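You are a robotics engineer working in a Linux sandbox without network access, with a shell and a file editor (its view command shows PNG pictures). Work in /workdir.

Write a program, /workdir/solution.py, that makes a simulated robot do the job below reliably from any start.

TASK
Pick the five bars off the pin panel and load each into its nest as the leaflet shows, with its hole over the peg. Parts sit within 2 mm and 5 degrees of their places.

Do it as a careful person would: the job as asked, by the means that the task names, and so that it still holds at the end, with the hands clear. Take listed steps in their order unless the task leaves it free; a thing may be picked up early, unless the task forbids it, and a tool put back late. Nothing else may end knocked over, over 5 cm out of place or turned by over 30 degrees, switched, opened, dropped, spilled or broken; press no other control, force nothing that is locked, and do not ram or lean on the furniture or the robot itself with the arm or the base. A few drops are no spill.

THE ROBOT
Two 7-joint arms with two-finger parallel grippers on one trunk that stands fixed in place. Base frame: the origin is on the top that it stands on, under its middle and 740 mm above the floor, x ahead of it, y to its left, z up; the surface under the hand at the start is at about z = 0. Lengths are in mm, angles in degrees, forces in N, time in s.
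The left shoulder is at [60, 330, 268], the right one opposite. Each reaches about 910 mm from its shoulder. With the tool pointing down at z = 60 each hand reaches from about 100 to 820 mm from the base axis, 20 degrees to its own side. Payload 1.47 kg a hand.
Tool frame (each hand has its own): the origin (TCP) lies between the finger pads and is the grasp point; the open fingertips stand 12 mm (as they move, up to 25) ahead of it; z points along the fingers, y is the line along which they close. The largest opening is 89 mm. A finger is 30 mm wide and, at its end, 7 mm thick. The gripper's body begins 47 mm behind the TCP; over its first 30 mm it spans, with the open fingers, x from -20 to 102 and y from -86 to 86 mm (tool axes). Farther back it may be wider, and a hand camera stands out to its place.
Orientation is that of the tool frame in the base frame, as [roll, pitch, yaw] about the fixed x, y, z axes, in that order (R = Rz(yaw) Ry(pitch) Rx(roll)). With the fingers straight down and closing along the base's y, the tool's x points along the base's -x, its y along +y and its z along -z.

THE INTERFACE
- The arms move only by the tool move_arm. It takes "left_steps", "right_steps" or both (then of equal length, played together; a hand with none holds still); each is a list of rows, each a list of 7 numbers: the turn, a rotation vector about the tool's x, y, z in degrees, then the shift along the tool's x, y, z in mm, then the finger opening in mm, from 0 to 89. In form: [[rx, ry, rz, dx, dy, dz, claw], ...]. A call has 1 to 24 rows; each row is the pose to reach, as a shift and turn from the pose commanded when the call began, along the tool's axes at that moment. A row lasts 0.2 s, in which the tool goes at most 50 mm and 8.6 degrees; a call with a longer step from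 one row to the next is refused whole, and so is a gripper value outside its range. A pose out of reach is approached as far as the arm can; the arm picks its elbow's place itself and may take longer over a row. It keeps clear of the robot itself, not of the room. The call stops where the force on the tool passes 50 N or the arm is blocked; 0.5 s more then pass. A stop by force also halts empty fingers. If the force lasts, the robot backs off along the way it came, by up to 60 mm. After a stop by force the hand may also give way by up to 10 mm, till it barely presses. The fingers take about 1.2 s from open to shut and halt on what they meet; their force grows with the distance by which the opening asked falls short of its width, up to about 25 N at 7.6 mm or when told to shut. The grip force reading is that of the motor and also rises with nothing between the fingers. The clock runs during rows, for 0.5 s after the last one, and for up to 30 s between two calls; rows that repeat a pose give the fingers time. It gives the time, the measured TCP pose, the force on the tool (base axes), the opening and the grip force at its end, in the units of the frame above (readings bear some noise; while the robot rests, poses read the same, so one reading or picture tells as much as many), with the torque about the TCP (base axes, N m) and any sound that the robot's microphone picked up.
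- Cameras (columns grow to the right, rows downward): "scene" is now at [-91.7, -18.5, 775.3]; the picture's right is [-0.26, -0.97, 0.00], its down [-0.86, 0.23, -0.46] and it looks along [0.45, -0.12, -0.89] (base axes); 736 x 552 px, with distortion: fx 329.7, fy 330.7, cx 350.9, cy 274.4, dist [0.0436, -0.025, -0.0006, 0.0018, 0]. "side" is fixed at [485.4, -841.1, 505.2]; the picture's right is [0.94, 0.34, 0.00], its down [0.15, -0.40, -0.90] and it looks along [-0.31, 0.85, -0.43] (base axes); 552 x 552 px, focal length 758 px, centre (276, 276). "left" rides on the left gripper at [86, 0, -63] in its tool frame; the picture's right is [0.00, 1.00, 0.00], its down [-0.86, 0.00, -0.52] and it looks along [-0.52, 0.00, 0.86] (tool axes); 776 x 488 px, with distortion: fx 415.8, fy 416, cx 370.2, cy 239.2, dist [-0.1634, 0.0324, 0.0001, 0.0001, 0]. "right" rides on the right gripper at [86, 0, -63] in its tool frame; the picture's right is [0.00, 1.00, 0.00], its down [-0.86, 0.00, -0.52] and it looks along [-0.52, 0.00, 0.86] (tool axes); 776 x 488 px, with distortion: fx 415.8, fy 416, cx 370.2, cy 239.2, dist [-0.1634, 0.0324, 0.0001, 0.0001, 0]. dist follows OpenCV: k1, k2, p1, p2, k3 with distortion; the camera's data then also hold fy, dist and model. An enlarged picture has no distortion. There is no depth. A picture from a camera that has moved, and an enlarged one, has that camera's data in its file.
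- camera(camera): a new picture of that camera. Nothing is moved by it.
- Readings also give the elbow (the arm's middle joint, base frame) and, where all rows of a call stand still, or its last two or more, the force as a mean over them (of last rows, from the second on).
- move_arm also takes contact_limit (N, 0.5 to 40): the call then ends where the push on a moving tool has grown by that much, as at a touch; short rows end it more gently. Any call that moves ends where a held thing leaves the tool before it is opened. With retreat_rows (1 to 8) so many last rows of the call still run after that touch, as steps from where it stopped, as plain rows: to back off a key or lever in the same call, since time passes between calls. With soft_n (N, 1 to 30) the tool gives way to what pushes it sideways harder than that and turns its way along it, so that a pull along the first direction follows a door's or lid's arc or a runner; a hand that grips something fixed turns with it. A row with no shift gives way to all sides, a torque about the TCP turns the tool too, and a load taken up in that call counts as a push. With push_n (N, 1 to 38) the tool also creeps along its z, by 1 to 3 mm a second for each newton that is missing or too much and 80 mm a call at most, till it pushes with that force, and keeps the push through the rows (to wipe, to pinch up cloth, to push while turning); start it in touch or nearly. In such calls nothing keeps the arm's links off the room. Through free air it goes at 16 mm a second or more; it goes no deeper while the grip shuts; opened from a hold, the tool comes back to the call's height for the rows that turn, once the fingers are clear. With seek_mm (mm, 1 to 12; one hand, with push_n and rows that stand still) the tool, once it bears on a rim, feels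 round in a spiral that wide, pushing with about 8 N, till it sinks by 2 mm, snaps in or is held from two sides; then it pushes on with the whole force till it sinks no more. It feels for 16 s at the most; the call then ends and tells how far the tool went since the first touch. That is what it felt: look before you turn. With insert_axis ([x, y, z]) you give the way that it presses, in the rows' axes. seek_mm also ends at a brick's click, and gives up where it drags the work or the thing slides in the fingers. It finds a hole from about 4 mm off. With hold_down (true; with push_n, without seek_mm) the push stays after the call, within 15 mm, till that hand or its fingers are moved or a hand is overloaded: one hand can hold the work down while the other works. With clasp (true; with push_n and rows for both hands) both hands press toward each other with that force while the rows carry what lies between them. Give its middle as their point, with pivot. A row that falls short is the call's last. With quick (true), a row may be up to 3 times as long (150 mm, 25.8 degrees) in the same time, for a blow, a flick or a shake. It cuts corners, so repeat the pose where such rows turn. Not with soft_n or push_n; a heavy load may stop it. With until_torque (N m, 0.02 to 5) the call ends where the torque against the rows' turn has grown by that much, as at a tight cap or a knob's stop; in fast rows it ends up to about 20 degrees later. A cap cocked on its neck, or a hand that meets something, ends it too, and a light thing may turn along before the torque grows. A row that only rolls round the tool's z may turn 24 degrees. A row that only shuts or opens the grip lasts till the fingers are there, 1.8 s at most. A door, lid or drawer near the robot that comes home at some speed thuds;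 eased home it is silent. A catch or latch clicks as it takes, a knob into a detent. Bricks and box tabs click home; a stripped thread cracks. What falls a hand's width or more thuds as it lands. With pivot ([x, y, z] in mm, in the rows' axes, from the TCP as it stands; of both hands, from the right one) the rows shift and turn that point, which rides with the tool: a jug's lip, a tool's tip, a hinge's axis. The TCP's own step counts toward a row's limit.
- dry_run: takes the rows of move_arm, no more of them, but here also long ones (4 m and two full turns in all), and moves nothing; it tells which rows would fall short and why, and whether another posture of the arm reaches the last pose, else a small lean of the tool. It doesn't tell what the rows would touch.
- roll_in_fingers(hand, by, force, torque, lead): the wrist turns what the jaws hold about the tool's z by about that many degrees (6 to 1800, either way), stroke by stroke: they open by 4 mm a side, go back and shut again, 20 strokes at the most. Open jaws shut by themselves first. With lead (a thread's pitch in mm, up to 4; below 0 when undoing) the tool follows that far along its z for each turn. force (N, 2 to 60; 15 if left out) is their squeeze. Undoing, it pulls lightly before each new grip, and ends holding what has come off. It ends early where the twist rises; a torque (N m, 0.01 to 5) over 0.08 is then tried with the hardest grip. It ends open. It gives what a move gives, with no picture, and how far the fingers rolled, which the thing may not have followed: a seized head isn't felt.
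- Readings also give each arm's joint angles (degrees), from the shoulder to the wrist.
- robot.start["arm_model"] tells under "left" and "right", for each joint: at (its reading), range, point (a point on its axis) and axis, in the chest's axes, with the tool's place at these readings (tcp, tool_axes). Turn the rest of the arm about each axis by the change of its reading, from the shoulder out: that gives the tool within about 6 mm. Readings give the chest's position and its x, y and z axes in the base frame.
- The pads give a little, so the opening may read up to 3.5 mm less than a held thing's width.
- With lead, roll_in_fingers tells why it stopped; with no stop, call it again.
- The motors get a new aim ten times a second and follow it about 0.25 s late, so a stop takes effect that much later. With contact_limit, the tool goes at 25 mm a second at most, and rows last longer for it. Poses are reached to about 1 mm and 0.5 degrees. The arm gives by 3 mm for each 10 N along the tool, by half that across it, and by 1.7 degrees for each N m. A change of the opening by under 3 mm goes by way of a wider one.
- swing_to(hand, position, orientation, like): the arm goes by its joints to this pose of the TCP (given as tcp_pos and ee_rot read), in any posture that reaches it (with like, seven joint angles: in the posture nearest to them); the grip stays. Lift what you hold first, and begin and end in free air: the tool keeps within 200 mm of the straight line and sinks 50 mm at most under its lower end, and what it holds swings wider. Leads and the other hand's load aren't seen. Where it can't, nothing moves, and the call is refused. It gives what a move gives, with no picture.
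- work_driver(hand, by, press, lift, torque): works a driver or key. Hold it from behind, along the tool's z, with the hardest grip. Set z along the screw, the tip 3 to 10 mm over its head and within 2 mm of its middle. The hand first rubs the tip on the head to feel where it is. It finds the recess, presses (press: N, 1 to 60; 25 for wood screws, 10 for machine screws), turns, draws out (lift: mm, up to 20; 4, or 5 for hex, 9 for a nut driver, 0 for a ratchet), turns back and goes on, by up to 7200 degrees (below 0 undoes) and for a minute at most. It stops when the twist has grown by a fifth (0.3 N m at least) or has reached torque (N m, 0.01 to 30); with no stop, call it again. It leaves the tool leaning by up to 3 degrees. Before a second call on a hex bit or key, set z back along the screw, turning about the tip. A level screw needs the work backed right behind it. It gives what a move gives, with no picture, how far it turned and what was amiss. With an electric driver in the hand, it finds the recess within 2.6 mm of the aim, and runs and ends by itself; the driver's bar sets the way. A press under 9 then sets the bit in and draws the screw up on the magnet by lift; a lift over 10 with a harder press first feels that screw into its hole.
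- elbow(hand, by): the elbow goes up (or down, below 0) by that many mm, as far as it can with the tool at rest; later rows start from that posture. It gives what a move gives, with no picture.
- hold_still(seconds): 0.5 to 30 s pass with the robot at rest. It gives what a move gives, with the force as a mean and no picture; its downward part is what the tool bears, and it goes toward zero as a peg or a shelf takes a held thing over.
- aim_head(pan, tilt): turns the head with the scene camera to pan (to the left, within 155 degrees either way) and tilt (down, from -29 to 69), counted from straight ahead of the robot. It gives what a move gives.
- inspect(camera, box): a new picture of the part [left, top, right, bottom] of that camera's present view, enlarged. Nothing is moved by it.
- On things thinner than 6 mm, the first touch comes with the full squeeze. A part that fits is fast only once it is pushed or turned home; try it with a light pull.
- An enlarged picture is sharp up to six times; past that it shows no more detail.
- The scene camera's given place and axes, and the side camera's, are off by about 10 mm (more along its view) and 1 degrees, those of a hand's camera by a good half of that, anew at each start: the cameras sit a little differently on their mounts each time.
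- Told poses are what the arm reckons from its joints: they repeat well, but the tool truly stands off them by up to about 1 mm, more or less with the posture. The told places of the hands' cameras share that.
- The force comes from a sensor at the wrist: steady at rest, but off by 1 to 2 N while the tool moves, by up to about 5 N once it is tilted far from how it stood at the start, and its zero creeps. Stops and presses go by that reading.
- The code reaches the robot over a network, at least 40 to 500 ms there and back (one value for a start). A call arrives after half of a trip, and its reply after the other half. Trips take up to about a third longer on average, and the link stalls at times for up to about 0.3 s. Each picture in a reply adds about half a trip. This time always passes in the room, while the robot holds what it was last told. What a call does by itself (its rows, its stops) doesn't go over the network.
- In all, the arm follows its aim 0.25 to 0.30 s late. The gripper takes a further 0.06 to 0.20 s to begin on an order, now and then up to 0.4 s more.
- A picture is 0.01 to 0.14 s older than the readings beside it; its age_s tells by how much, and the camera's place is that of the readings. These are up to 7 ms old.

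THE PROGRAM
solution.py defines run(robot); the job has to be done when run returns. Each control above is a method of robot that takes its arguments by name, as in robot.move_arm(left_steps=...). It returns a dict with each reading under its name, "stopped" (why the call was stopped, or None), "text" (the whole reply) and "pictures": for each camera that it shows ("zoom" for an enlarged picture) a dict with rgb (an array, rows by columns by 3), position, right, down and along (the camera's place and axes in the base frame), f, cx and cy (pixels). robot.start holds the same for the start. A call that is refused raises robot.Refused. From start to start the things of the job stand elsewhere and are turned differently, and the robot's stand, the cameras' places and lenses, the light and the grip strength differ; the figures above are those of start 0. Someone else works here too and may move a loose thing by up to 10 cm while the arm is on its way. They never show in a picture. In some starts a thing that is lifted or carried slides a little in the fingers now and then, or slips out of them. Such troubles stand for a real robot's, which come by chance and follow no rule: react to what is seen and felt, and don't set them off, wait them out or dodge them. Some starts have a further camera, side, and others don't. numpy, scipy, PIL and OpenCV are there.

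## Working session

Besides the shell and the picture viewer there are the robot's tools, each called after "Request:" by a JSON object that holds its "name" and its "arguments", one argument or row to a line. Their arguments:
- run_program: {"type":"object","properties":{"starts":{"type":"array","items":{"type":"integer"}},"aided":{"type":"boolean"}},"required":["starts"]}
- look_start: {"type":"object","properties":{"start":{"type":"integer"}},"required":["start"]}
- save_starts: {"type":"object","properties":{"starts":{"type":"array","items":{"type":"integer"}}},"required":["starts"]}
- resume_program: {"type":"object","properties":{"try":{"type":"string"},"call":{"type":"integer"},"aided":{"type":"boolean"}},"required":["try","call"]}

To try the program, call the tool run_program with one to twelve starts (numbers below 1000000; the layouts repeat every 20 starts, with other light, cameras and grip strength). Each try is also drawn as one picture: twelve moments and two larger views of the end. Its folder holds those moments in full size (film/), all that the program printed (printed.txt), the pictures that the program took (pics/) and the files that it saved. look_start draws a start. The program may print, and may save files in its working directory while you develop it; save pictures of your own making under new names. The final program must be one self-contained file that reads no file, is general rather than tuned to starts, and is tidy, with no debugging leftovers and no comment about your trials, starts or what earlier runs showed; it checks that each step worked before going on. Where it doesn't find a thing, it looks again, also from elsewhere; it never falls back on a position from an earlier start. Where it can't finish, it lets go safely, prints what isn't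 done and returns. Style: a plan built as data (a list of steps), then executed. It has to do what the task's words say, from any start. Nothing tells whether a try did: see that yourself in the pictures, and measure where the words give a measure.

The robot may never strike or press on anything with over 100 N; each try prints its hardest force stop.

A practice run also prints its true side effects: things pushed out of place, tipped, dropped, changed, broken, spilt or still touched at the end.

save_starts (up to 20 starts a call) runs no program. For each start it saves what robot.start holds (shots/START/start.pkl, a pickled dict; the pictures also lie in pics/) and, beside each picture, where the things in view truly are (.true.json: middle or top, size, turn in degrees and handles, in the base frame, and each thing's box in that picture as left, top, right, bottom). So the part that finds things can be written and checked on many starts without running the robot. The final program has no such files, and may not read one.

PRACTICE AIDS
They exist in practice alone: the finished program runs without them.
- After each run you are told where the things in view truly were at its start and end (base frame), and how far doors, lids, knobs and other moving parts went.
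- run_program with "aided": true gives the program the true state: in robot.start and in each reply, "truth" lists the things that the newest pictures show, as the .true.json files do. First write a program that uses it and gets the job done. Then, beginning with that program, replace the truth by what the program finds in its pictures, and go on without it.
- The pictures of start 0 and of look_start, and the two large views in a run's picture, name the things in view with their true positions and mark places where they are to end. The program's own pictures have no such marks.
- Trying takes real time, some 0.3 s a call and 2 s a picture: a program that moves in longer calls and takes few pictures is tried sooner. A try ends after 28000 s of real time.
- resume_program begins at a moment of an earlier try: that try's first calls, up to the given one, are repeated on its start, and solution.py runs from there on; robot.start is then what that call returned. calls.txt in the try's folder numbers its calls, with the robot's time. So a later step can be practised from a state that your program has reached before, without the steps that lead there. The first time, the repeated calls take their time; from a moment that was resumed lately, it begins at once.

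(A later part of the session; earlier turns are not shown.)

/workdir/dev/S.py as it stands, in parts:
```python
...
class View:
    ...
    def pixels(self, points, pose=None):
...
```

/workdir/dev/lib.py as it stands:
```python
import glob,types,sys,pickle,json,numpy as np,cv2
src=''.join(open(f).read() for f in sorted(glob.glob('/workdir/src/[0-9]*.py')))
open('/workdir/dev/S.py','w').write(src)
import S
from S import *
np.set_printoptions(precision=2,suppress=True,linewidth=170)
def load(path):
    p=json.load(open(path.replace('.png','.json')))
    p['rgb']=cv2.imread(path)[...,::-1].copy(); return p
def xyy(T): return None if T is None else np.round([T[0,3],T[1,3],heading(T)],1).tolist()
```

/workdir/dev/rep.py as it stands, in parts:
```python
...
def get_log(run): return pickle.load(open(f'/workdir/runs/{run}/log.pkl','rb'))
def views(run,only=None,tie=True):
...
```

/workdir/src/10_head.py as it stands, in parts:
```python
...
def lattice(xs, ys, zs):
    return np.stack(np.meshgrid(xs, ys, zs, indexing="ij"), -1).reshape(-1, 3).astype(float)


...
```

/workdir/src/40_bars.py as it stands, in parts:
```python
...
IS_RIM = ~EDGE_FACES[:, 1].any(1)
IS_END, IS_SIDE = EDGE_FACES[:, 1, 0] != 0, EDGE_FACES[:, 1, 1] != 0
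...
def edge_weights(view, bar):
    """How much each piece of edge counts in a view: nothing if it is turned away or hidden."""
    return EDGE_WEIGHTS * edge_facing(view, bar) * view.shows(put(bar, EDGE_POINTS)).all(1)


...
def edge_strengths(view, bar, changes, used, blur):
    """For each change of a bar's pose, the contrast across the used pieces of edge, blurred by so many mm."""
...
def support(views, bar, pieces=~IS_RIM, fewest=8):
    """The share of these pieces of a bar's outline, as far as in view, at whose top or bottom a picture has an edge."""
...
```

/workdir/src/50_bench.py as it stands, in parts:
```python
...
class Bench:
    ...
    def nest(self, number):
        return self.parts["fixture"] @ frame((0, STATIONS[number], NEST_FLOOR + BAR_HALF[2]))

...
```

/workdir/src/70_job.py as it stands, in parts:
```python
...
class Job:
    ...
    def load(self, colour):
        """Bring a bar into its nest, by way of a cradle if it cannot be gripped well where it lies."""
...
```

```bash
cd /workdir && cat dev/lm.py dev/ls.py; for s in 1 6 13 22 24 27 30 35; do echo == $s; grep -v "^   refit\|^   check\|^   grip" runs/013_start$s/printed.txt | cut -c1-170 | grep -v "^   hand .* \[ *-\?0\.[0-9]* *-\?0\.[0-9]* *-\?0\.[0-9]* " | head -40; done
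```

```text
import sys,pickle,cv2,numpy as np
# lm.py run out cols scale [indices]
log=pickle.load(open(f'/workdir/runs/{sys.argv[1]}/log.pkl','rb'))
want=[int(a) for a in sys.argv[5:]]
ims=[]
for k,(n,kw,o) in enumerate(log):
    if n in('camera','inspect') and (not want or k in want):
        for c,p in o['pictures'].items():
            i=cv2.imdecode(p['rgb'],1)[...,::-1].copy()
            sc=float(sys.argv[4])*776/i.shape[1]
            i=cv2.resize(i,None,fx=sc,fy=sc,interpolation=cv2.INTER_AREA if sc<1 else cv2.INTER_CUBIC)
            cv2.putText(i,str(k),(4,16),0,0.55,(0,255,255),2); ims.append(i)
cols=int(sys.argv[3])
H=max(i.shape[0] for i in ims); W=max(i.shape[1] for i in ims)
m=np.zeros(((len(ims)+cols-1)//cols*H,cols*W,3),np.uint8)
for k,i in enumerate(ims): m[k//cols*H:k//cols*H+i.shape[0],k%cols*W:k%cols*W+i.shape[1]]=i
cv2.imwrite(sys.argv[2],m); print(m.shape)
import sys,pickle,numpy as np
np.set_printoptions(precision=1,suppress=True,linewidth=220)
log=pickle.load(open(f'/workdir/runs/{sys.argv[1]}/log.pkl','rb'))
a,b=(int(sys.argv[2]),int(sys.argv[3])) if len(sys.argv)>3 else (0,10**6)
for k,(n,kw,o) in enumerate(log):
    if not a<=k<=b: continue
    if isinstance(o,str): print(k,n,'REFUSED',o[:100]); continue
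    if n=='dry_run': print(k,n,'ok' if 'every row' in o['text'] else o['text'][:200]); continue
    if n=='move_arm' and 'right_steps' in kw or n=='swing_to':
        print(k,f"t{o['time']:.0f}",len(kw.get('right_steps',[])),np.array(o['right_tcp_pos']),np.array(o['right_ee_rot']),'F',np.array(o['right_wrist_force']),'gap',o['right_finger_gap'],'J7',o['right_joint angles'][6],'CL' if 'contact_limit' in kw else '',(o['stopped'] or '')[:30])
    else: print(k,n,o.get('bench',{}).get('held'))
== 1
  pick blue z 34.0 tip [ 0.  0. -7.] lean -3 22.0 to [ 412.21 -401.25   48.97]
   hand blue [-0.24 -0.26 -1.33  0.05  2.24 -0.13] 1.0 1.0 1.87 4
   down 0.1 [ 0.19  0.43 11.56 -0.13 -0.02 -0.02]
  pick brass z 34.0 tip [ 0.  0. -7.] lean 6 22.0 to [ 327.39 -316.36   48.97]
   hand brass [ 2.45  0.14 -1.51 -0.1  -2.04 -0.22] 0.75 0.75 2.25 13
   hand brass [ 1.46  0.03 -1.47 -0.04 -1.13 -0.21] 1.0 1.0 2.4 9
the brass bar sits too far off in the fingers; trying again
   down 0.5 [ 0.8   0.12 12.01 -0.12  0.16  0.03]
  pick brass z 34.0 tip [ 0.  0. -7.] lean 3 22.0 to [ 327.39 -316.36   48.97]
   down -1.0 [ 1.03  0.01 10.42  0.01  0.15  0.08]
  pick steel z 33.9 tip [ 0.  0. -7.] lean 0 22.0 to [ 454.62 -443.69   48.97]
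   hand steel [-0.69  0.31 -2.46  0.17 -0.05 -0.09] 1.0 1.0 2.58 14
   down -1.6 [0.77 0.14 9.89 0.22 0.13 0.27]
  pick red z 27.0 tip [ 0.   0.  -0.5] lean 6 22.0 to [ 497.02 -486.14   48.97]
   down 0.5 [ 1.12 -0.73 11.95 -0.16 -0.26  0.05]
  pick black z 27.0 tip [-7.5  0.  -2. ] lean 0 22.0 to [ 74.33 -74.5   34.  ]
   [dry 207] (row 8: joint 7 at its end ; short by 0.0 mm and 8.0 degrees; another posture of the arm
   down -0.1 [ 0.73 -0.38 11.42  0.13  0.06  0.11]
  pick black z 34.0 tip [-1.5  0.  -7. ] lean 0 22.0 to [ 369.8  -358.8    48.97]
   [dry 258] (row 21: joint 3, 7 at its end ; short by 1.0 mm and 3.0 degrees; another posture of the
   down 0.2 [-0.19 -0.23 11.66 -0.05 -0.21  0.06]
  pick black z 53.5 tip [ 0.  0. -7.] lean 0 22.0 to [ 369.8  -358.8    48.97]
the black bar is not where it was; trying again
  pick black z 53.5 tip [ 0.  0. -7.] lean 0 22.0 to [ 369.8  -358.8    48.97]
the black bar is not where it was; trying again
  pick black z 53.5 tip [ 0.  0. -7.] lean 0 22.0 to [ 369.8  -358.8    48.97]
   hand black [ 0.9   0.55 -1.77  0.95  0.63 -0.41] 1.0 1.0 1.88 14
   hand black [-1.52  0.1  -0.26 -0.66  1.08 -0.01] 1.0 1.0 1.83 9
   down -10.0 [-0.7  -0.3   1.27 -0.13 -0.21 -0.13]
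   hand black [ 3.08 -0.29 -3.11  0.34 -2.69  0.23] 1.0 1.0 1.91 9
   down 0.0 [-0.31  0.15 11.51  0.    0.09  0.24]
  pick black z 53.2 tip [ 0.  0. -7.] lean 0 22.0 to [ 369.8  -358.8    48.97]
   hand black [ 2.41  0.37 -2.58  0.96 -0.76 -0.2 ] 1.0 1.0 1.88 14
   hand black [ 0.74 -0.06 -1.05  1.33 -1.19  0.14] 0.97 0.95 1.83 9
   down -0.1 [-0.45  0.19 11.42  0.22  0.1   0.12]
  pick black z 52.8 tip [ 0.  0. -7.] lean 3 22.0 to [ 369.8  -358.8    48.97]
the black bar is not where it was; trying again
  pick black z 52.8 tip [ 0.  0. -7.] lean 3 22.0 to [ 369.8  -358.8    48.97]
   hand black [ 3.52  0.22 -3.66  1.42 -2.76  0.01] 1.0 1.0 1.93 13
   down -0.2 [-0.33 -0.42 11.32 -0.    0.01  0.06]
== 6
  pick blue z 34.0 tip [ 0.   0.  -4.5] lean -12 22.0 to [ 207.5  -374.9    48.91]
   down -0.3 [ 2.37 -0.05 10.99  0.12  0.15  0.4 ]
  pick steel z 33.9 tip [ 0.  0. -7.] lean -9 22.0 to [ 207.33 -434.9    48.91]
   [dry 76] (row 2: the arm would meet the robot's body; short by 0.0 mm and 8.0 degrees; another posture of the arm reach
   [dry 78] (row 11: the arm would meet the robot's body; short by 8.0 mm and 1.0 degrees; another posture of the arm reac
   hand steel [-0.38 -0.1   1.19  0.15  0.37 -0.02] 1.0 1.0 2.52 14
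   down -0.1 [-2.07  0.09 11.25  0.24 -0.13 -0.04]
  pick black z 32.5 tip [10.5  0.  -2. ] lean 0 22.0 to [200.62  95.14  34.08]
   down 0.3 [ 0.41  0.41 11.76  0.16 -0.07 -0.12]
  pick black z 34.1 tip [ 0.   0.  -4.5] lean -15 22.0 to [ 207.66 -314.9    48.91]
   [dry 134] (row 10: joint 1 at its end ; short by 1.0 mm and 5.0 degrees; another posture of the ar
   [dry 135] (row 10: joint 1 at its end ; short by 1.0 mm and 6.0 degrees; another posture of the ar
   down 0.1 [ 2.88 -0.   11.25  0.02 -0.11 -0.03]
  pick red z 27.0 tip [ 1.5  0.  -2. ] lean 0 18.0 to [ 207.17 -494.9    48.91]
   [dry 185] (row 5: the arm would meet the robot's body; short by 0.0 mm and 9.0 degrees; another posture of the arm reach
   down 0.4 [-0.44 -0.43 11.92  0.03  0.13  0.04]
  pick brass z 26.9 tip [-10.5   0.   -2. ] lean 0 22.0 to [200.49  35.15  34.08]
   down 0.3 [ 0.19 -0.85 11.77 -0.08 -0.37  0.15]
  pick brass z 34.1 tip [-1.5  0.  -2. ] lean -12 22.0 to [ 207.83 -254.9    48.91]
   down -0.0 [ 2.85  0.07 11.12 -0.28  0.02  0.04]
NOT DONE: the black bar is not in its nest
== 13
  pick red z 34.0 tip [ 0.  0. -7.] lean 0 22.0 to [ 532.31 -450.32   48.95]
   hand red [ 0.43  0.15 -2.43 -0.02 -0.47 -0.  ] 1.0 1.0 2.51 12
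   down 0.0 [-0.34 -0.67 11.5   0.03 -0.15  0.05]
  pick black z 34.0 tip [ 0.  0. -7.] lean 0 22.0 to [ 405.01 -323.07   48.95]
   [dry 64] (row 9: joint 7 at its end ; short by 0.0 mm and 9.0 degrees; another posture of the arm
   hand black [ 0.2   0.13 -1.47 -0.14 -0.52 -0.05] 1.0 1.0 2.03 16
   down -0.1 [-0.15 -0.86 11.37  0.03 -0.15 -0.02]
  pick brass z 34.0 tip [ 0.  0. -7.] lean 0 22.0 to [ 362.58 -280.65   48.95]
   [dry 122] (row 3: joint 3, 7 at its end ; short by 1.0 mm and 6.0 degrees; another posture of the 
   hand brass [ 2.8   0.19 -2.12  0.22 -0.28  0.09] 0.75 0.75 2.43 13
the brass bar cannot be made out in the fingers; trying again
   hand brass [ 0.38 -0.16 -1.79 -0.39 -1.03 -0.29] 0.75 0.62 2.09 9
   hand brass [ 0.43  0.12 -1.28  0.09  1.22  0.17] 1.0 1.0 2.59 4
   down 0.2 [ 0.96 -0.33 11.64 -0.22  0.43 -0.35]
  pick brass z 34.1 tip [ 1.5  0.  -7. ] lean 0 22.0 to [ 362.58 -280.65   48.95]
the brass bar has left the fingers; trying again
  pick brass z 33.1 tip [ 1.5  0.  -1.2] lean -9 22.0 to [ 362.58 -280.65   48.95]
   [dry 200] (row 3: joint 3, 7 at its end ; short by 1.0 mm and 5.0 degrees; another posture of the 
   down -2.5 [-0.73  0.23  8.98  0.16  0.16 -0.14]
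  pick blue z 27.0 tip [ 0.  0. -2.] lean 0 22.0 to [ 447.44 -365.48   48.95]
   down -0.3 [ 1.07 -0.12 11.12  0.18  0.05  0.02]
  pick steel z 26.9 tip [-9.  0. -2.] lean 0 22.0 to [151.83 -81.29  34.05]
the steel bar is not where it was; trying again
  pick steel z 26.9 tip [-9.  0. -2.] lean 0 22.0 to [151.83 -81.29  34.05]
the steel bar is not where it was; trying again
  pick steel z 26.9 tip [-9.  0. -2.] lean 0 22.0 to [151.83 -81.29  34.05]
   down 0.6 [ 0.1  -0.22 12.08 -0.12 -0.1   0.09]
  pick steel z 34.0 tip [ 0.  0. -7.] lean 0 22.0 to [ 489.88 -407.9    48.95]
   [dry 340] (row 2: joint 3, 7 at its end ; short by 1.0 mm and 6.0 degrees; another posture of the 
   down -0.6 [ 0.18 -0.5  10.88  0.04 -0.06 -0.17]
all five bars are in their nests
== 22
  pick red z 34.0 tip [ 0.  0. -7.] lean 6 22.0 to [ 496.98 -486.47   48.98]
   down 0.4 [ 1.   -0.13 11.82 -0.09 -0.12 -0.05]
  pick brass z 32.2 tip [ 9.   0.  -4.5] lean 12 22.0 to [ 209.06 -194.59   34.02]
   down 0.5 [ 3.09 -0.1  11.65  0.12 -0.19 -0.12]
  pick brass z 34.0 tip [ 1.5  0.  -0.5] lean 3 22.0 to [ 327.63 -316.41   48.98]
   down -0.2 [ 0.46 -0.06 11.26  0.28  0.11  0.35]
  pick blue z 27.0 tip [ 7.5  0.  -0.5] lean -6 22.0 to [ 201.98 -201.65   34.02]
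   down 0.2 [ 1.27 -0.39 11.61 -0.39 -0.13 -0.04]
  pick blue z 34.0 tip [ 0.  0. -7.] lean -6 22.0 to [ 412.31 -401.44   48.98]
   hand blue [-1.14 -0.23 -0.98 -0.    0.69 -0.  ] 1.0 1.0 1.32 4
   down 0.2 [ 1.5   0.58 11.54  0.01  0.21  0.17]
  pick black z 26.9 tip [-10.5   0.   -2. ] lean 0 22.0 to [ 74.87 -74.2   34.02]
   down 0.1 [ 0.37 -0.04 11.6   0.01  0.09  0.04]
  pick black z 34.0 tip [ 0.  0. -7.] lean 0 22.0 to [ 369.97 -358.92   48.98]
   down 0.4 [ 0.05 -0.51 11.91  0.13 -0.14 -0.01]
  pick steel z 26.9 tip [ 9.  0. -2.] lean 0 22.0 to [ 117.24 -116.68   34.02]
   down -0.3 [-0.63  0.41 11.19  0.07  0.1  -0.05]
  pick steel z 34.0 tip [ 1.5  0.  -7. ] lean 0 22.0 to [ 454.64 -443.95   48.98]
   down -0.6 [ 0.25 -0.51 10.92 -0.04  0.32  0.15]
  pick black z 55.4 tip [ 0.  0. -7.] lean 0 22.0 to [ 369.97 -358.92   48.98]
the black bar is not where it was; trying again
  pick black z 52.7 tip [-1.5  0.  -7. ] lean 0 22.0 to [ 369.97 -358.92   48.98]
the black bar is not where it was; trying again
  pick black z 42.9 tip [ 1.5  0.  -4.5] lean -6 22.0 to [ 369.97 -358.92   48.98]
   hand black [-1.93  0.33  2.42 -0.06  0.54 -0.18] 0.99 0.98 0.44 14
the black bar sits too far off in the fingers; trying again
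   hand black [ 2.16  0.06 -1.66 -0.55 -0.07 -0.28] 0.99 1.0 -0.33 5
  pick black z 3.0 tip [ 0.  0. -2.] lean 0 22.0 to [ 369.97 -358.92   48.98]
the black bar is not where it was; trying again
  pick black z 3.0 tip [ 0.  0. -2.] lean 0 22.0 to [ 369.97 -358.92   48.98]
   down 0.2 [-0.42 -0.42 11.64 -0.02 -0.01 -0.03]
  pick black z 55.7 tip [ 0.  0. -7.] lean 0 22.0 to [ 369.97 -358.92   48.98]
the black bar is not where it was; trying again
  pick black z 52.9 tip [-1.5  0.  -7. ] lean 0 22.0 to [ 369.97 -358.92   48.98]
   hand black [ 3.4   0.33 -4.59 -2.31 -3.75  0.25] 1.0 1.0 1.51 14
the black bar sits too far off in the fingers; trying again
   hand black [-2.31 -0.05  0.26 -1.41 -2.99 -0.12] 1.0 1.0 2.02 5
  pick black z 3.0 tip [ 0.  0. -2.] lean 0 22.0 to [ 369.97 -358.92   48.98]
the black bar is not where it was; trying again
  pick black z 3.0 tip [ 0.  0. -2.] lean 0 22.0 to [ 369.97 -358.92   48.98]
== 24
  pick brass z 33.9 tip [ 0.  0. -7.] lean 0 22.0 to [ 207.66 -154.79   49.02]
   down -0.1 [-0.58  0.39 11.43 -0.1  -0.12  0.07]
  pick steel z 33.9 tip [-1.5  0.  -4.5] lean -15 22.0 to [ 207.3  -334.79   49.02]
   down -0.2 [ 3.27  0.28 10.77  0.1   0.22 -0.23]
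  pick blue z 26.9 tip [ 4.5  0.  -2. ] lean 0 22.0 to [204.83 -44.88  33.97]
   down 0.5 [-0.13 -0.24 11.97  0.12 -0.3   0.09]
  pick blue z 33.9 tip [ 0.   0.  -4.5] lean -12 22.0 to [ 207.42 -274.79   49.02]
   down 0.3 [ 2.66 -0.29 11.44  0.23  0.17 -0.25]
  pick red z 26.9 tip [ 0.  0. -2.] lean 0 22.0 to [205.03  75.12  33.97]
   down 0.0 [-0.02  0.04 11.51 -0.17  0.15 -0.09]
  pick red z 33.9 tip [ 0.   0.  -4.5] lean -12 22.0 to [ 207.18 -394.79   49.02]
   down -0.0 [ 2.06 -0.59 11.29 -0.35 -0.02 -0.17]
  pick black z 26.9 tip [-1.5  0.  -0.5] lean -6 22.0 to [ 207.54 -214.79   49.02]
   [dry 216] (row 3: joint 1 at its end ; short by 27.0 mm and 1.0 degrees; another posture of the ar
   down 0.5 [-1.32 -0.17 11.95 -0.08 -0.11  0.02]
  pick black z 55.1 tip [ 0.  0. -7.] lean -9 22.0 to [ 207.54 -214.79   49.02]
the black bar has shifted; trying again
  pick black z 55.1 tip [ 0.  0. -2.] lean -9 22.0 to [ 207.54 -214.79   49.02]
the black bar is not where it was; trying again
  pick black z 49.0 tip [ 0.   0.  -4.5] lean -6 22.0 to [ 207.54 -214.79   49.02]
   hand black [ 1.85 -0.03 -1.31  0.57 -2.02 -0.08] 1.0 1.0 1.48 14
   down -5.6 [-1.08  0.38  5.78 -0.61 -0.18 -0.16]
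   down -5.9 [-0.99 -0.1   5.48  0.03 -0.13 -0.08]
   down -0.4 [-2.5   0.2  10.8   0.33 -0.07 -0.03]
  pick black z 47.8 tip [-1.5  0.  -2. ] lean -9 22.0 to [ 207.54 -214.79   49.02]
the black bar is not where it was; trying again
NOT DONE: the black bar is not in its nest
== 27
  pick steel z 33.9 tip [ 0.  0. -7.] lean 0 22.0 to [ 454.23 -444.12   48.97]
   hand steel [-1.68 -0.17  1.9  -0.08  1.38 -0.04] 1.0 1.0 2.09 11
   down -9.2 [-0.33 -0.23  2.22 -0.01 -0.23  0.1 ]
   down -9.2 [-0.13 -0.1   2.25  0.25 -0.24 -0.22]
   down -9.2 [-0.36 -0.99  1.99 -0.16  0.24  0.37]
   down -2.9 [ 0.49 -0.16  8.57  0.25  0.15 -0.02]
  pick blue z 32.4 tip [ 9.  0. -2.] lean -3 22.0 to [ 243.5  -244.77   34.03]
   down 0.2 [ 0.92 -0.32 11.64  0.37  0.02 -0.05]
  pick blue z 34.0 tip [ 0.   0.  -4.5] lean -3 22.0 to [ 411.79 -401.7    48.97]
   down -0.6 [ 0.93  0.27 10.89  0.04  0.14  0.34]
  pick black z 32.1 tip [10.5  0.  -4.5] lean 6 22.0 to [ 73.78 -75.08  34.03]
   hand black [-0.41  0.09  1.08  0.19  0.4   0.05] 1.0 1.0 1.98 5
   down -0.6 [ 1.04  0.41 10.82 -0.26  0.11  0.09]
  pick black z 34.0 tip [ 0.  0. -7.] lean 0 22.0 to [ 369.36 -359.28   48.97]
   down -0.6 [-0.03  0.33 10.88 -0.01  0.18  0.15]
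  pick brass z 27.0 tip [ 0.   0.  -1.2] lean 3 22.0 to [ 326.92 -316.87   48.97]
   down -0.7 [ 1.05 -0.27 10.71 -0.07  0.    0.09]
  pick red z 26.9 tip [-7.5  0.  -0.5] lean 6 22.0 to [ 158.64 -159.92   34.03]
   down 0.5 [ 1.77  0.07 11.91  0.09 -0.07 -0.22]
  pick red z 34.0 tip [ 0.  0. -7.] lean 6 22.0 to [ 496.66 -486.54   48.97]
   down -0.1 [ 1.19 -0.44 11.33  0.19  0.06  0.16]
  pick black z 53.0 tip [ 0.  0. -7.] lean 3 22.0 to [ 369.36 -359.28   48.97]
   hand black [ 3.36  0.14 -3.75  1.62 -1.64 -0.14] 1.0 1.0 2.09 11
   down 0.3 [-0.04 -0.6  11.74 -0.43 -0.49  0.2 ]
  pick black z 53.0 tip [ 0.  0. -7.] lean 3 22.0 to [ 369.36 -359.28   48.97]
   hand black [ 2.17 -0.08 -2.66  0.63 -0.66  0.06] 1.0 1.0 2.06 11
   down -0.6 [ 0.36  0.22 10.86 -0.2   0.44  0.14]
  pick black z 53.0 tip [ 0.  0. -7.] lean 3 22.0 to [ 369.36 -359.28   48.97]
   hand black [ 3.23  0.07 -3.88  1.29 -1.31 -0.03] 1.0 1.0 2.09 11
   down 0.0 [-0.08 -0.13 11.53 -0.22 -0.05  0.03]
all five bars are in their nests
== 30
  pick black z 34.0 tip [-1.5  0.  -4.5] lean -15 22.0 to [ 208.02 -314.74   48.99]
   down 0.2 [ 3.81 -0.17 11.04 -0.15 -0.17 -0.26]
  pick blue z 27.0 tip [ 1.5  0.  -2. ] lean 0 22.0 to [205.59 -84.79  34.04]
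   down 0.3 [-0.16  0.31 11.75 -0.11 -0.08  0.24]
  pick blue z 34.0 tip [ 0.   0.  -4.5] lean -12 22.0 to [ 207.87 -374.74   48.99]
   down -0.3 [ 3.07  0.08 10.78  0.02  0.17 -0.04]
  pick red z 27.0 tip [-10.5   0.   -2. ] lean 0 22.0 to [200.74 -24.77  34.04]
   down 0.7 [ 0.34 -0.76 12.14  0.26 -0.29 -0.07]
  pick red z 34.0 tip [ 0.  0. -2.] lean 0 22.0 to [ 207.59 -494.74   48.99]
   [dry 155] (row 4: the arm would meet the robot's body; short by 0.0 mm and 8.0 degrees; another posture of the arm reach
   down 0.1 [-0.06 -0.47 11.58  0.48  0.15 -0.03]
  pick brass z 26.9 tip [ 0.  0. -2.] lean 0 22.0 to [205.74 -24.79  34.04]
   down 0.2 [-0.61  0.48 11.7  -0.24 -0.31  0.21]
  pick brass z 34.1 tip [ 0.   0.  -4.5] lean -12 22.0 to [ 208.16 -254.74   48.99]
   down -0.3 [ 2.52  0.44 10.86 -0.03  0.17  0.3 ]
  pick steel z 26.9 tip [-9.  0. -2.] lean 0 22.0 to [201.03  95.23  34.04]
the steel bar is not where it was; trying again
  pick steel z 27.0 tip [-9.   0.  -0.5] lean 6 18.0 to [201.03  95.23  34.04]
   down 0.4 [ 1.94 -0.42 11.75 -0.17 -0.14 -0.12]
  pick steel z 34.0 tip [-1.5  0.  -7. ] lean -9 22.0 to [ 207.73 -434.74   48.99]
   [dry 316] (row 23: the arm would meet the robot's body; short by 0.0 mm and 5.0 degrees; another posture of the arm reac
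   hand steel [-0.98 -0.13  1.04  0.04  0.97  0.04] 1.0 1.0 2.42 12
   down -0.7 [-1.2  -0.62 10.67  0.59  0.21  0.15]
all five bars are in their nests
== 35
  pick blue z 34.0 tip [ 0.   0.  -4.5] lean -12 22.0 to [ 208.05 -275.51   49.09]
   down 0.0 [ 2.3   0.39 11.27 -0.05 -0.16 -0.06]
  pick steel z 33.9 tip [-1.5  0.  -4.5] lean -15 22.0 to [ 207.93 -335.51   49.09]
   down -0.0 [ 2.98  0.25 11.1   0.31 -0.04 -0.19]
  pick brass z 33.9 tip [ 0.  0. -7.] lean 0 22.0 to [ 208.28 -155.51   49.09]
   down -0.5 [ 0.37  0.06 10.95  0.06  0.2   0.  ]
  pick black z 33.9 tip [ 0.  0. -7.] lean -6 22.0 to [ 208.16 -215.51   49.09]
   down 0.2 [-1.34  0.43 11.62  0.18 -0.19 -0.  ]
  pick red z 32.1 tip [-9.   0.  -1.2] lean 3 22.0 to [200.47  14.48  34.  ]
   down 0.2 [ 0.68 -0.33 11.7  -0.12 -0.21  0.04]
  pick red z 34.0 tip [-1.5  0.  -4.5] lean -12 22.0 to [ 207.81 -395.51   49.09]
   down 0.5 [ 2.06  0.37 11.77  0.04 -0.21  0.17]
all five bars are in their nests
```

```bash
cd /workdir/dev && cat > chk.py <<'EOF'
from rep import *
def check_views(run):
    log=get_log(run); ks=[]; last=None
    for k,(n,kw,o) in enumerate(log):
        if isinstance(o,str): continue
        if 'right_tcp_pos' in o and n!='dry_run': last=o
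        if n=='camera' and kw['camera']=='right' and last['right_finger_gap']>80 and len(o['bench']['bars'])>=4 and k>100: ks.append(k)
    return ks
if __name__=='__main__':
    ims=[]
    for s in (1,6,22,24):
        r=f'013_start{s}'; ks=check_views(r)[:2]; b,vs,log=views(r,ks)
        for k in ks:
            v=vs[k]; c=v.pixels(b.nest(1)[:3,3]).astype(int)
            im=v.rgb[max(c[1]-110,0):c[1]+110,c[0]-100:c[0]+100,::-1]
            im=(255*(im/255)**0.6).astype(np.uint8)
            ims.append(cv2.resize(im,(400,440),interpolation=cv2.INTER_CUBIC))
    cv2.imwrite('a.png',np.vstack([np.hstack(ims[:4]),np.hstack(ims[4:])]))
EOF
python chk.py
```

```text
(no output)
```

View /workdir/dev/a.png

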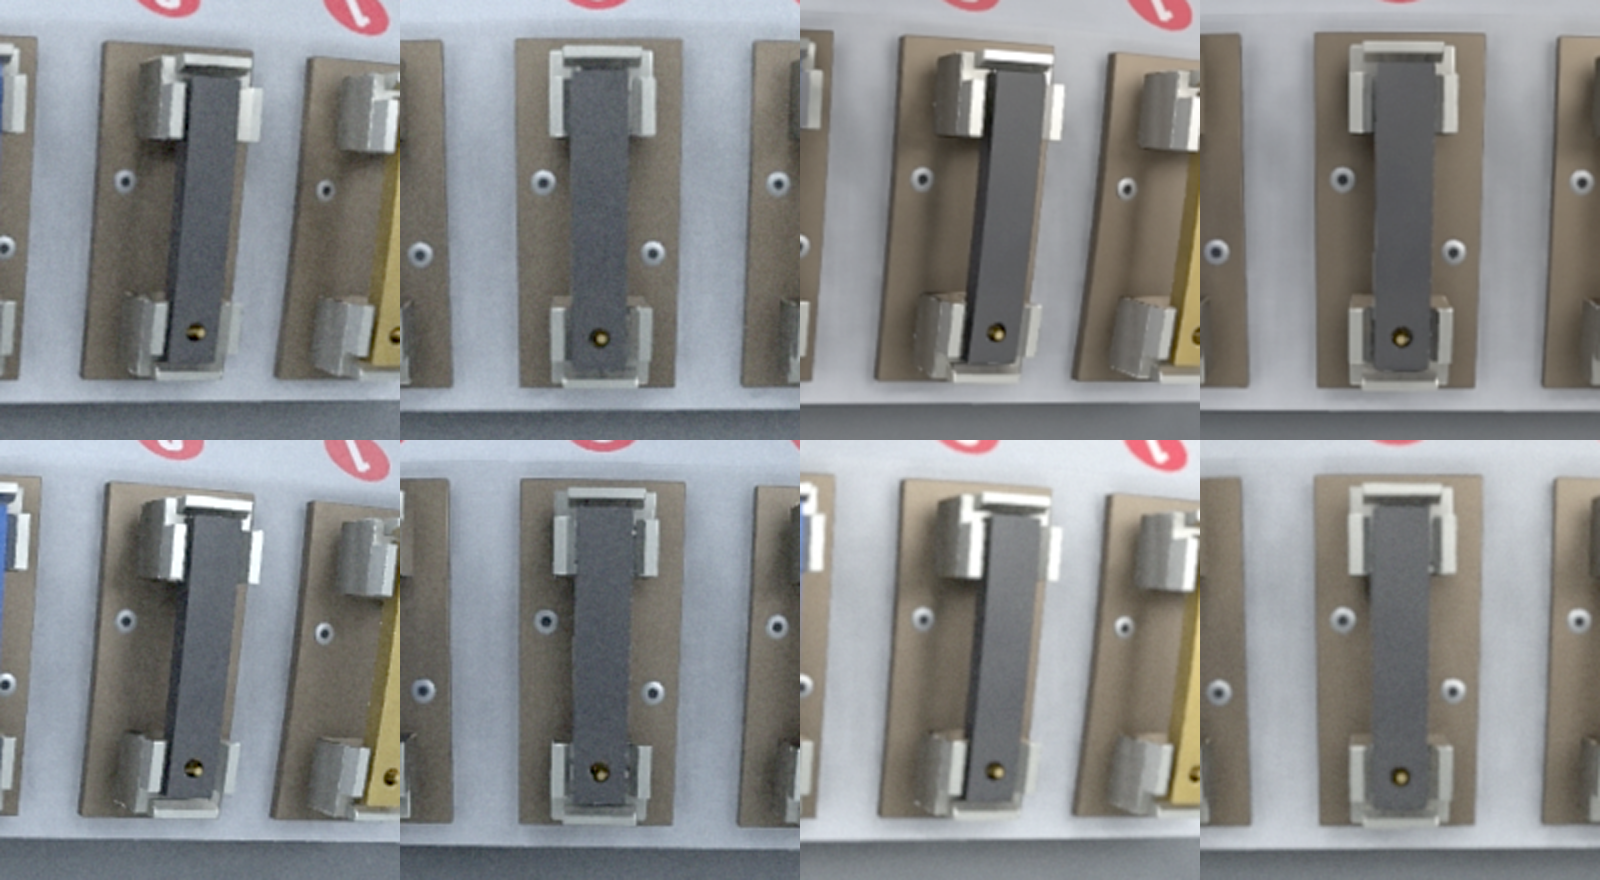

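```bash
cd /workdir && python -c "
import json;d=json.load(open('shots/7/pics/000_scene.true.json'));print(json.dumps(d['things'][1]))"; sed -n 1,12p dev/t9.py
```

```text
{"name": "drilled black bar", "centre": [67.0, -81.0, 33.0], "size": [13.0, 70.0, 6.0], "yaw": -45.0, "tilt": 9, "foot_top_z": [24.0, 41.0], "box": [284, 393, 317, 400]}
from rep import *
import glob,os,time
def tpose(x): return frame(x['centre'],x['yaw']+90)
def draw(v,bar,img,sc,off):
    w=edge_weights(v,bar)
    for pts,ww in zip(EDGE_POINTS,w):
        if ww>0:
            for p in (v.pixels(put(bar,pts))-off+0.5)*sc-0.5: cv2.circle(img,tuple(np.rint(p).astype(int)),0,(0,255,0),-1)
def crop(v,bar,sc=3,R=(34,82)):
    c=np.rint(v.pixels(bar[:3,3])).astype(int); off=c-R
    im=cv2.getRectSubPix(v.rgb,(2*R[0]+1,2*R[1]+1),tuple(map(float,c)))[...,::-1].astype(np.uint8)
    im=cv2.resize(im,None,fx=sc,fy=sc,interpolation=cv2.INTER_CUBIC); draw(v,bar,im,sc,off); return im
```

```bash
cd /workdir/dev && cat > t19.py <<'EOF'
from chk import *
SH=np.pad(lattice(np.arange(-5,5.1,.25),np.arange(-3,3.1,.25),[0]),((0,0),(0,3)))
def hole(view,bar):
    used=IS_RIM&(edge_weights(view,bar)>0)
    if used.sum()<4: return None
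    s=edge_strengths(view,bar,SH,used,0.35); m=s.min(1)+s.mean(1)
    return SH[m.argmax(),:2]
for s in (1,6,13,22,24,27,30,35):
    r=f'013_start{s}'; ks=check_views(r)[:2]; b,vs,log=views(r,ks); vv=list(vs.values())
    print(s,*[f"{[hole(v,b.nest(n)) for v in vv]} {support(vv,b.nest(n),IS_SIDE):.2f}|".replace('array','') for n in range(5)])
EOF
python t19.py | sed 's/[ ()]//g'
```

```text
1[[0.25,-0.5],[0.5,0.]]1.00|[[0.5,-1.],[0.25,-0.25]]0.68|[[-0.5,-0.5],[-0.5,-0.25]]1.00|[[0.5,0.],[0.5,0.]]1.00|[[-0.25,-0.5],[-0.25,0.]]1.00|
6[[-0.25,-0.25],[-0.25,0.]]1.00|[[-0.5,0.],[-0.25,0.25]]0.81|[[-1.,-0.25],[-0.75,0.]]1.00|[[0.,0.25],[-0.25,0.5]]1.00|[[0.25,-0.75],[0.5,0.]]1.00|
13[[1.,-3.],[-4.,3.]]0.42|[None,[0.75,-0.25]]1.00|[None,None]0.39|[None,None]0.00|[None,None]0.00|
22[[0.25,-1.25],[0.25,-0.25]]0.99|[[-0.75,-0.25],[-0.25,-0.25]]0.80|[[0.,0.],[0.,-0.25]]1.00|[[0.25,-0.5],[0.25,-0.5]]1.00|[[0.5,0.],[0.25,0.5]]1.00|
24[[0.25,-0.25],[0.25,0.25]]1.00|[[-0.25,-0.25],[0.,0.]]0.65|[[-0.75,0.25],[-0.75,0.75]]1.00|[[-0.5,0.25],[-0.5,0.75]]0.96|[[-0.25,0.25],[-0.25,0.]]1.00|
27[[0.25,-1.],[0.25,-0.5]]0.98|[[0.75,-0.5],[0.5,0.]]0.89|[[-0.5,-0.75],[-0.5,-0.5]]0.98|[[0.5,-0.25],[0.5,0.]]1.00|[[0.5,0.],[0.5,0.75]]1.00|
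30[None,None]0.16|[None,None]0.29|[None,None]0.00|[None,None]0.00|[None,None]0.00|
35[[0.5,-1.],[0.25,0.]]1.00|[[0.5,0.5],[0.5,0.5]]0.87|[[-0.25,0.25],[-0.25,0.]]1.00|[[0.25,0.],[0.25,0.]]0.98|[[0.5,-0.25],[0.5,0.25]]0.99|
```

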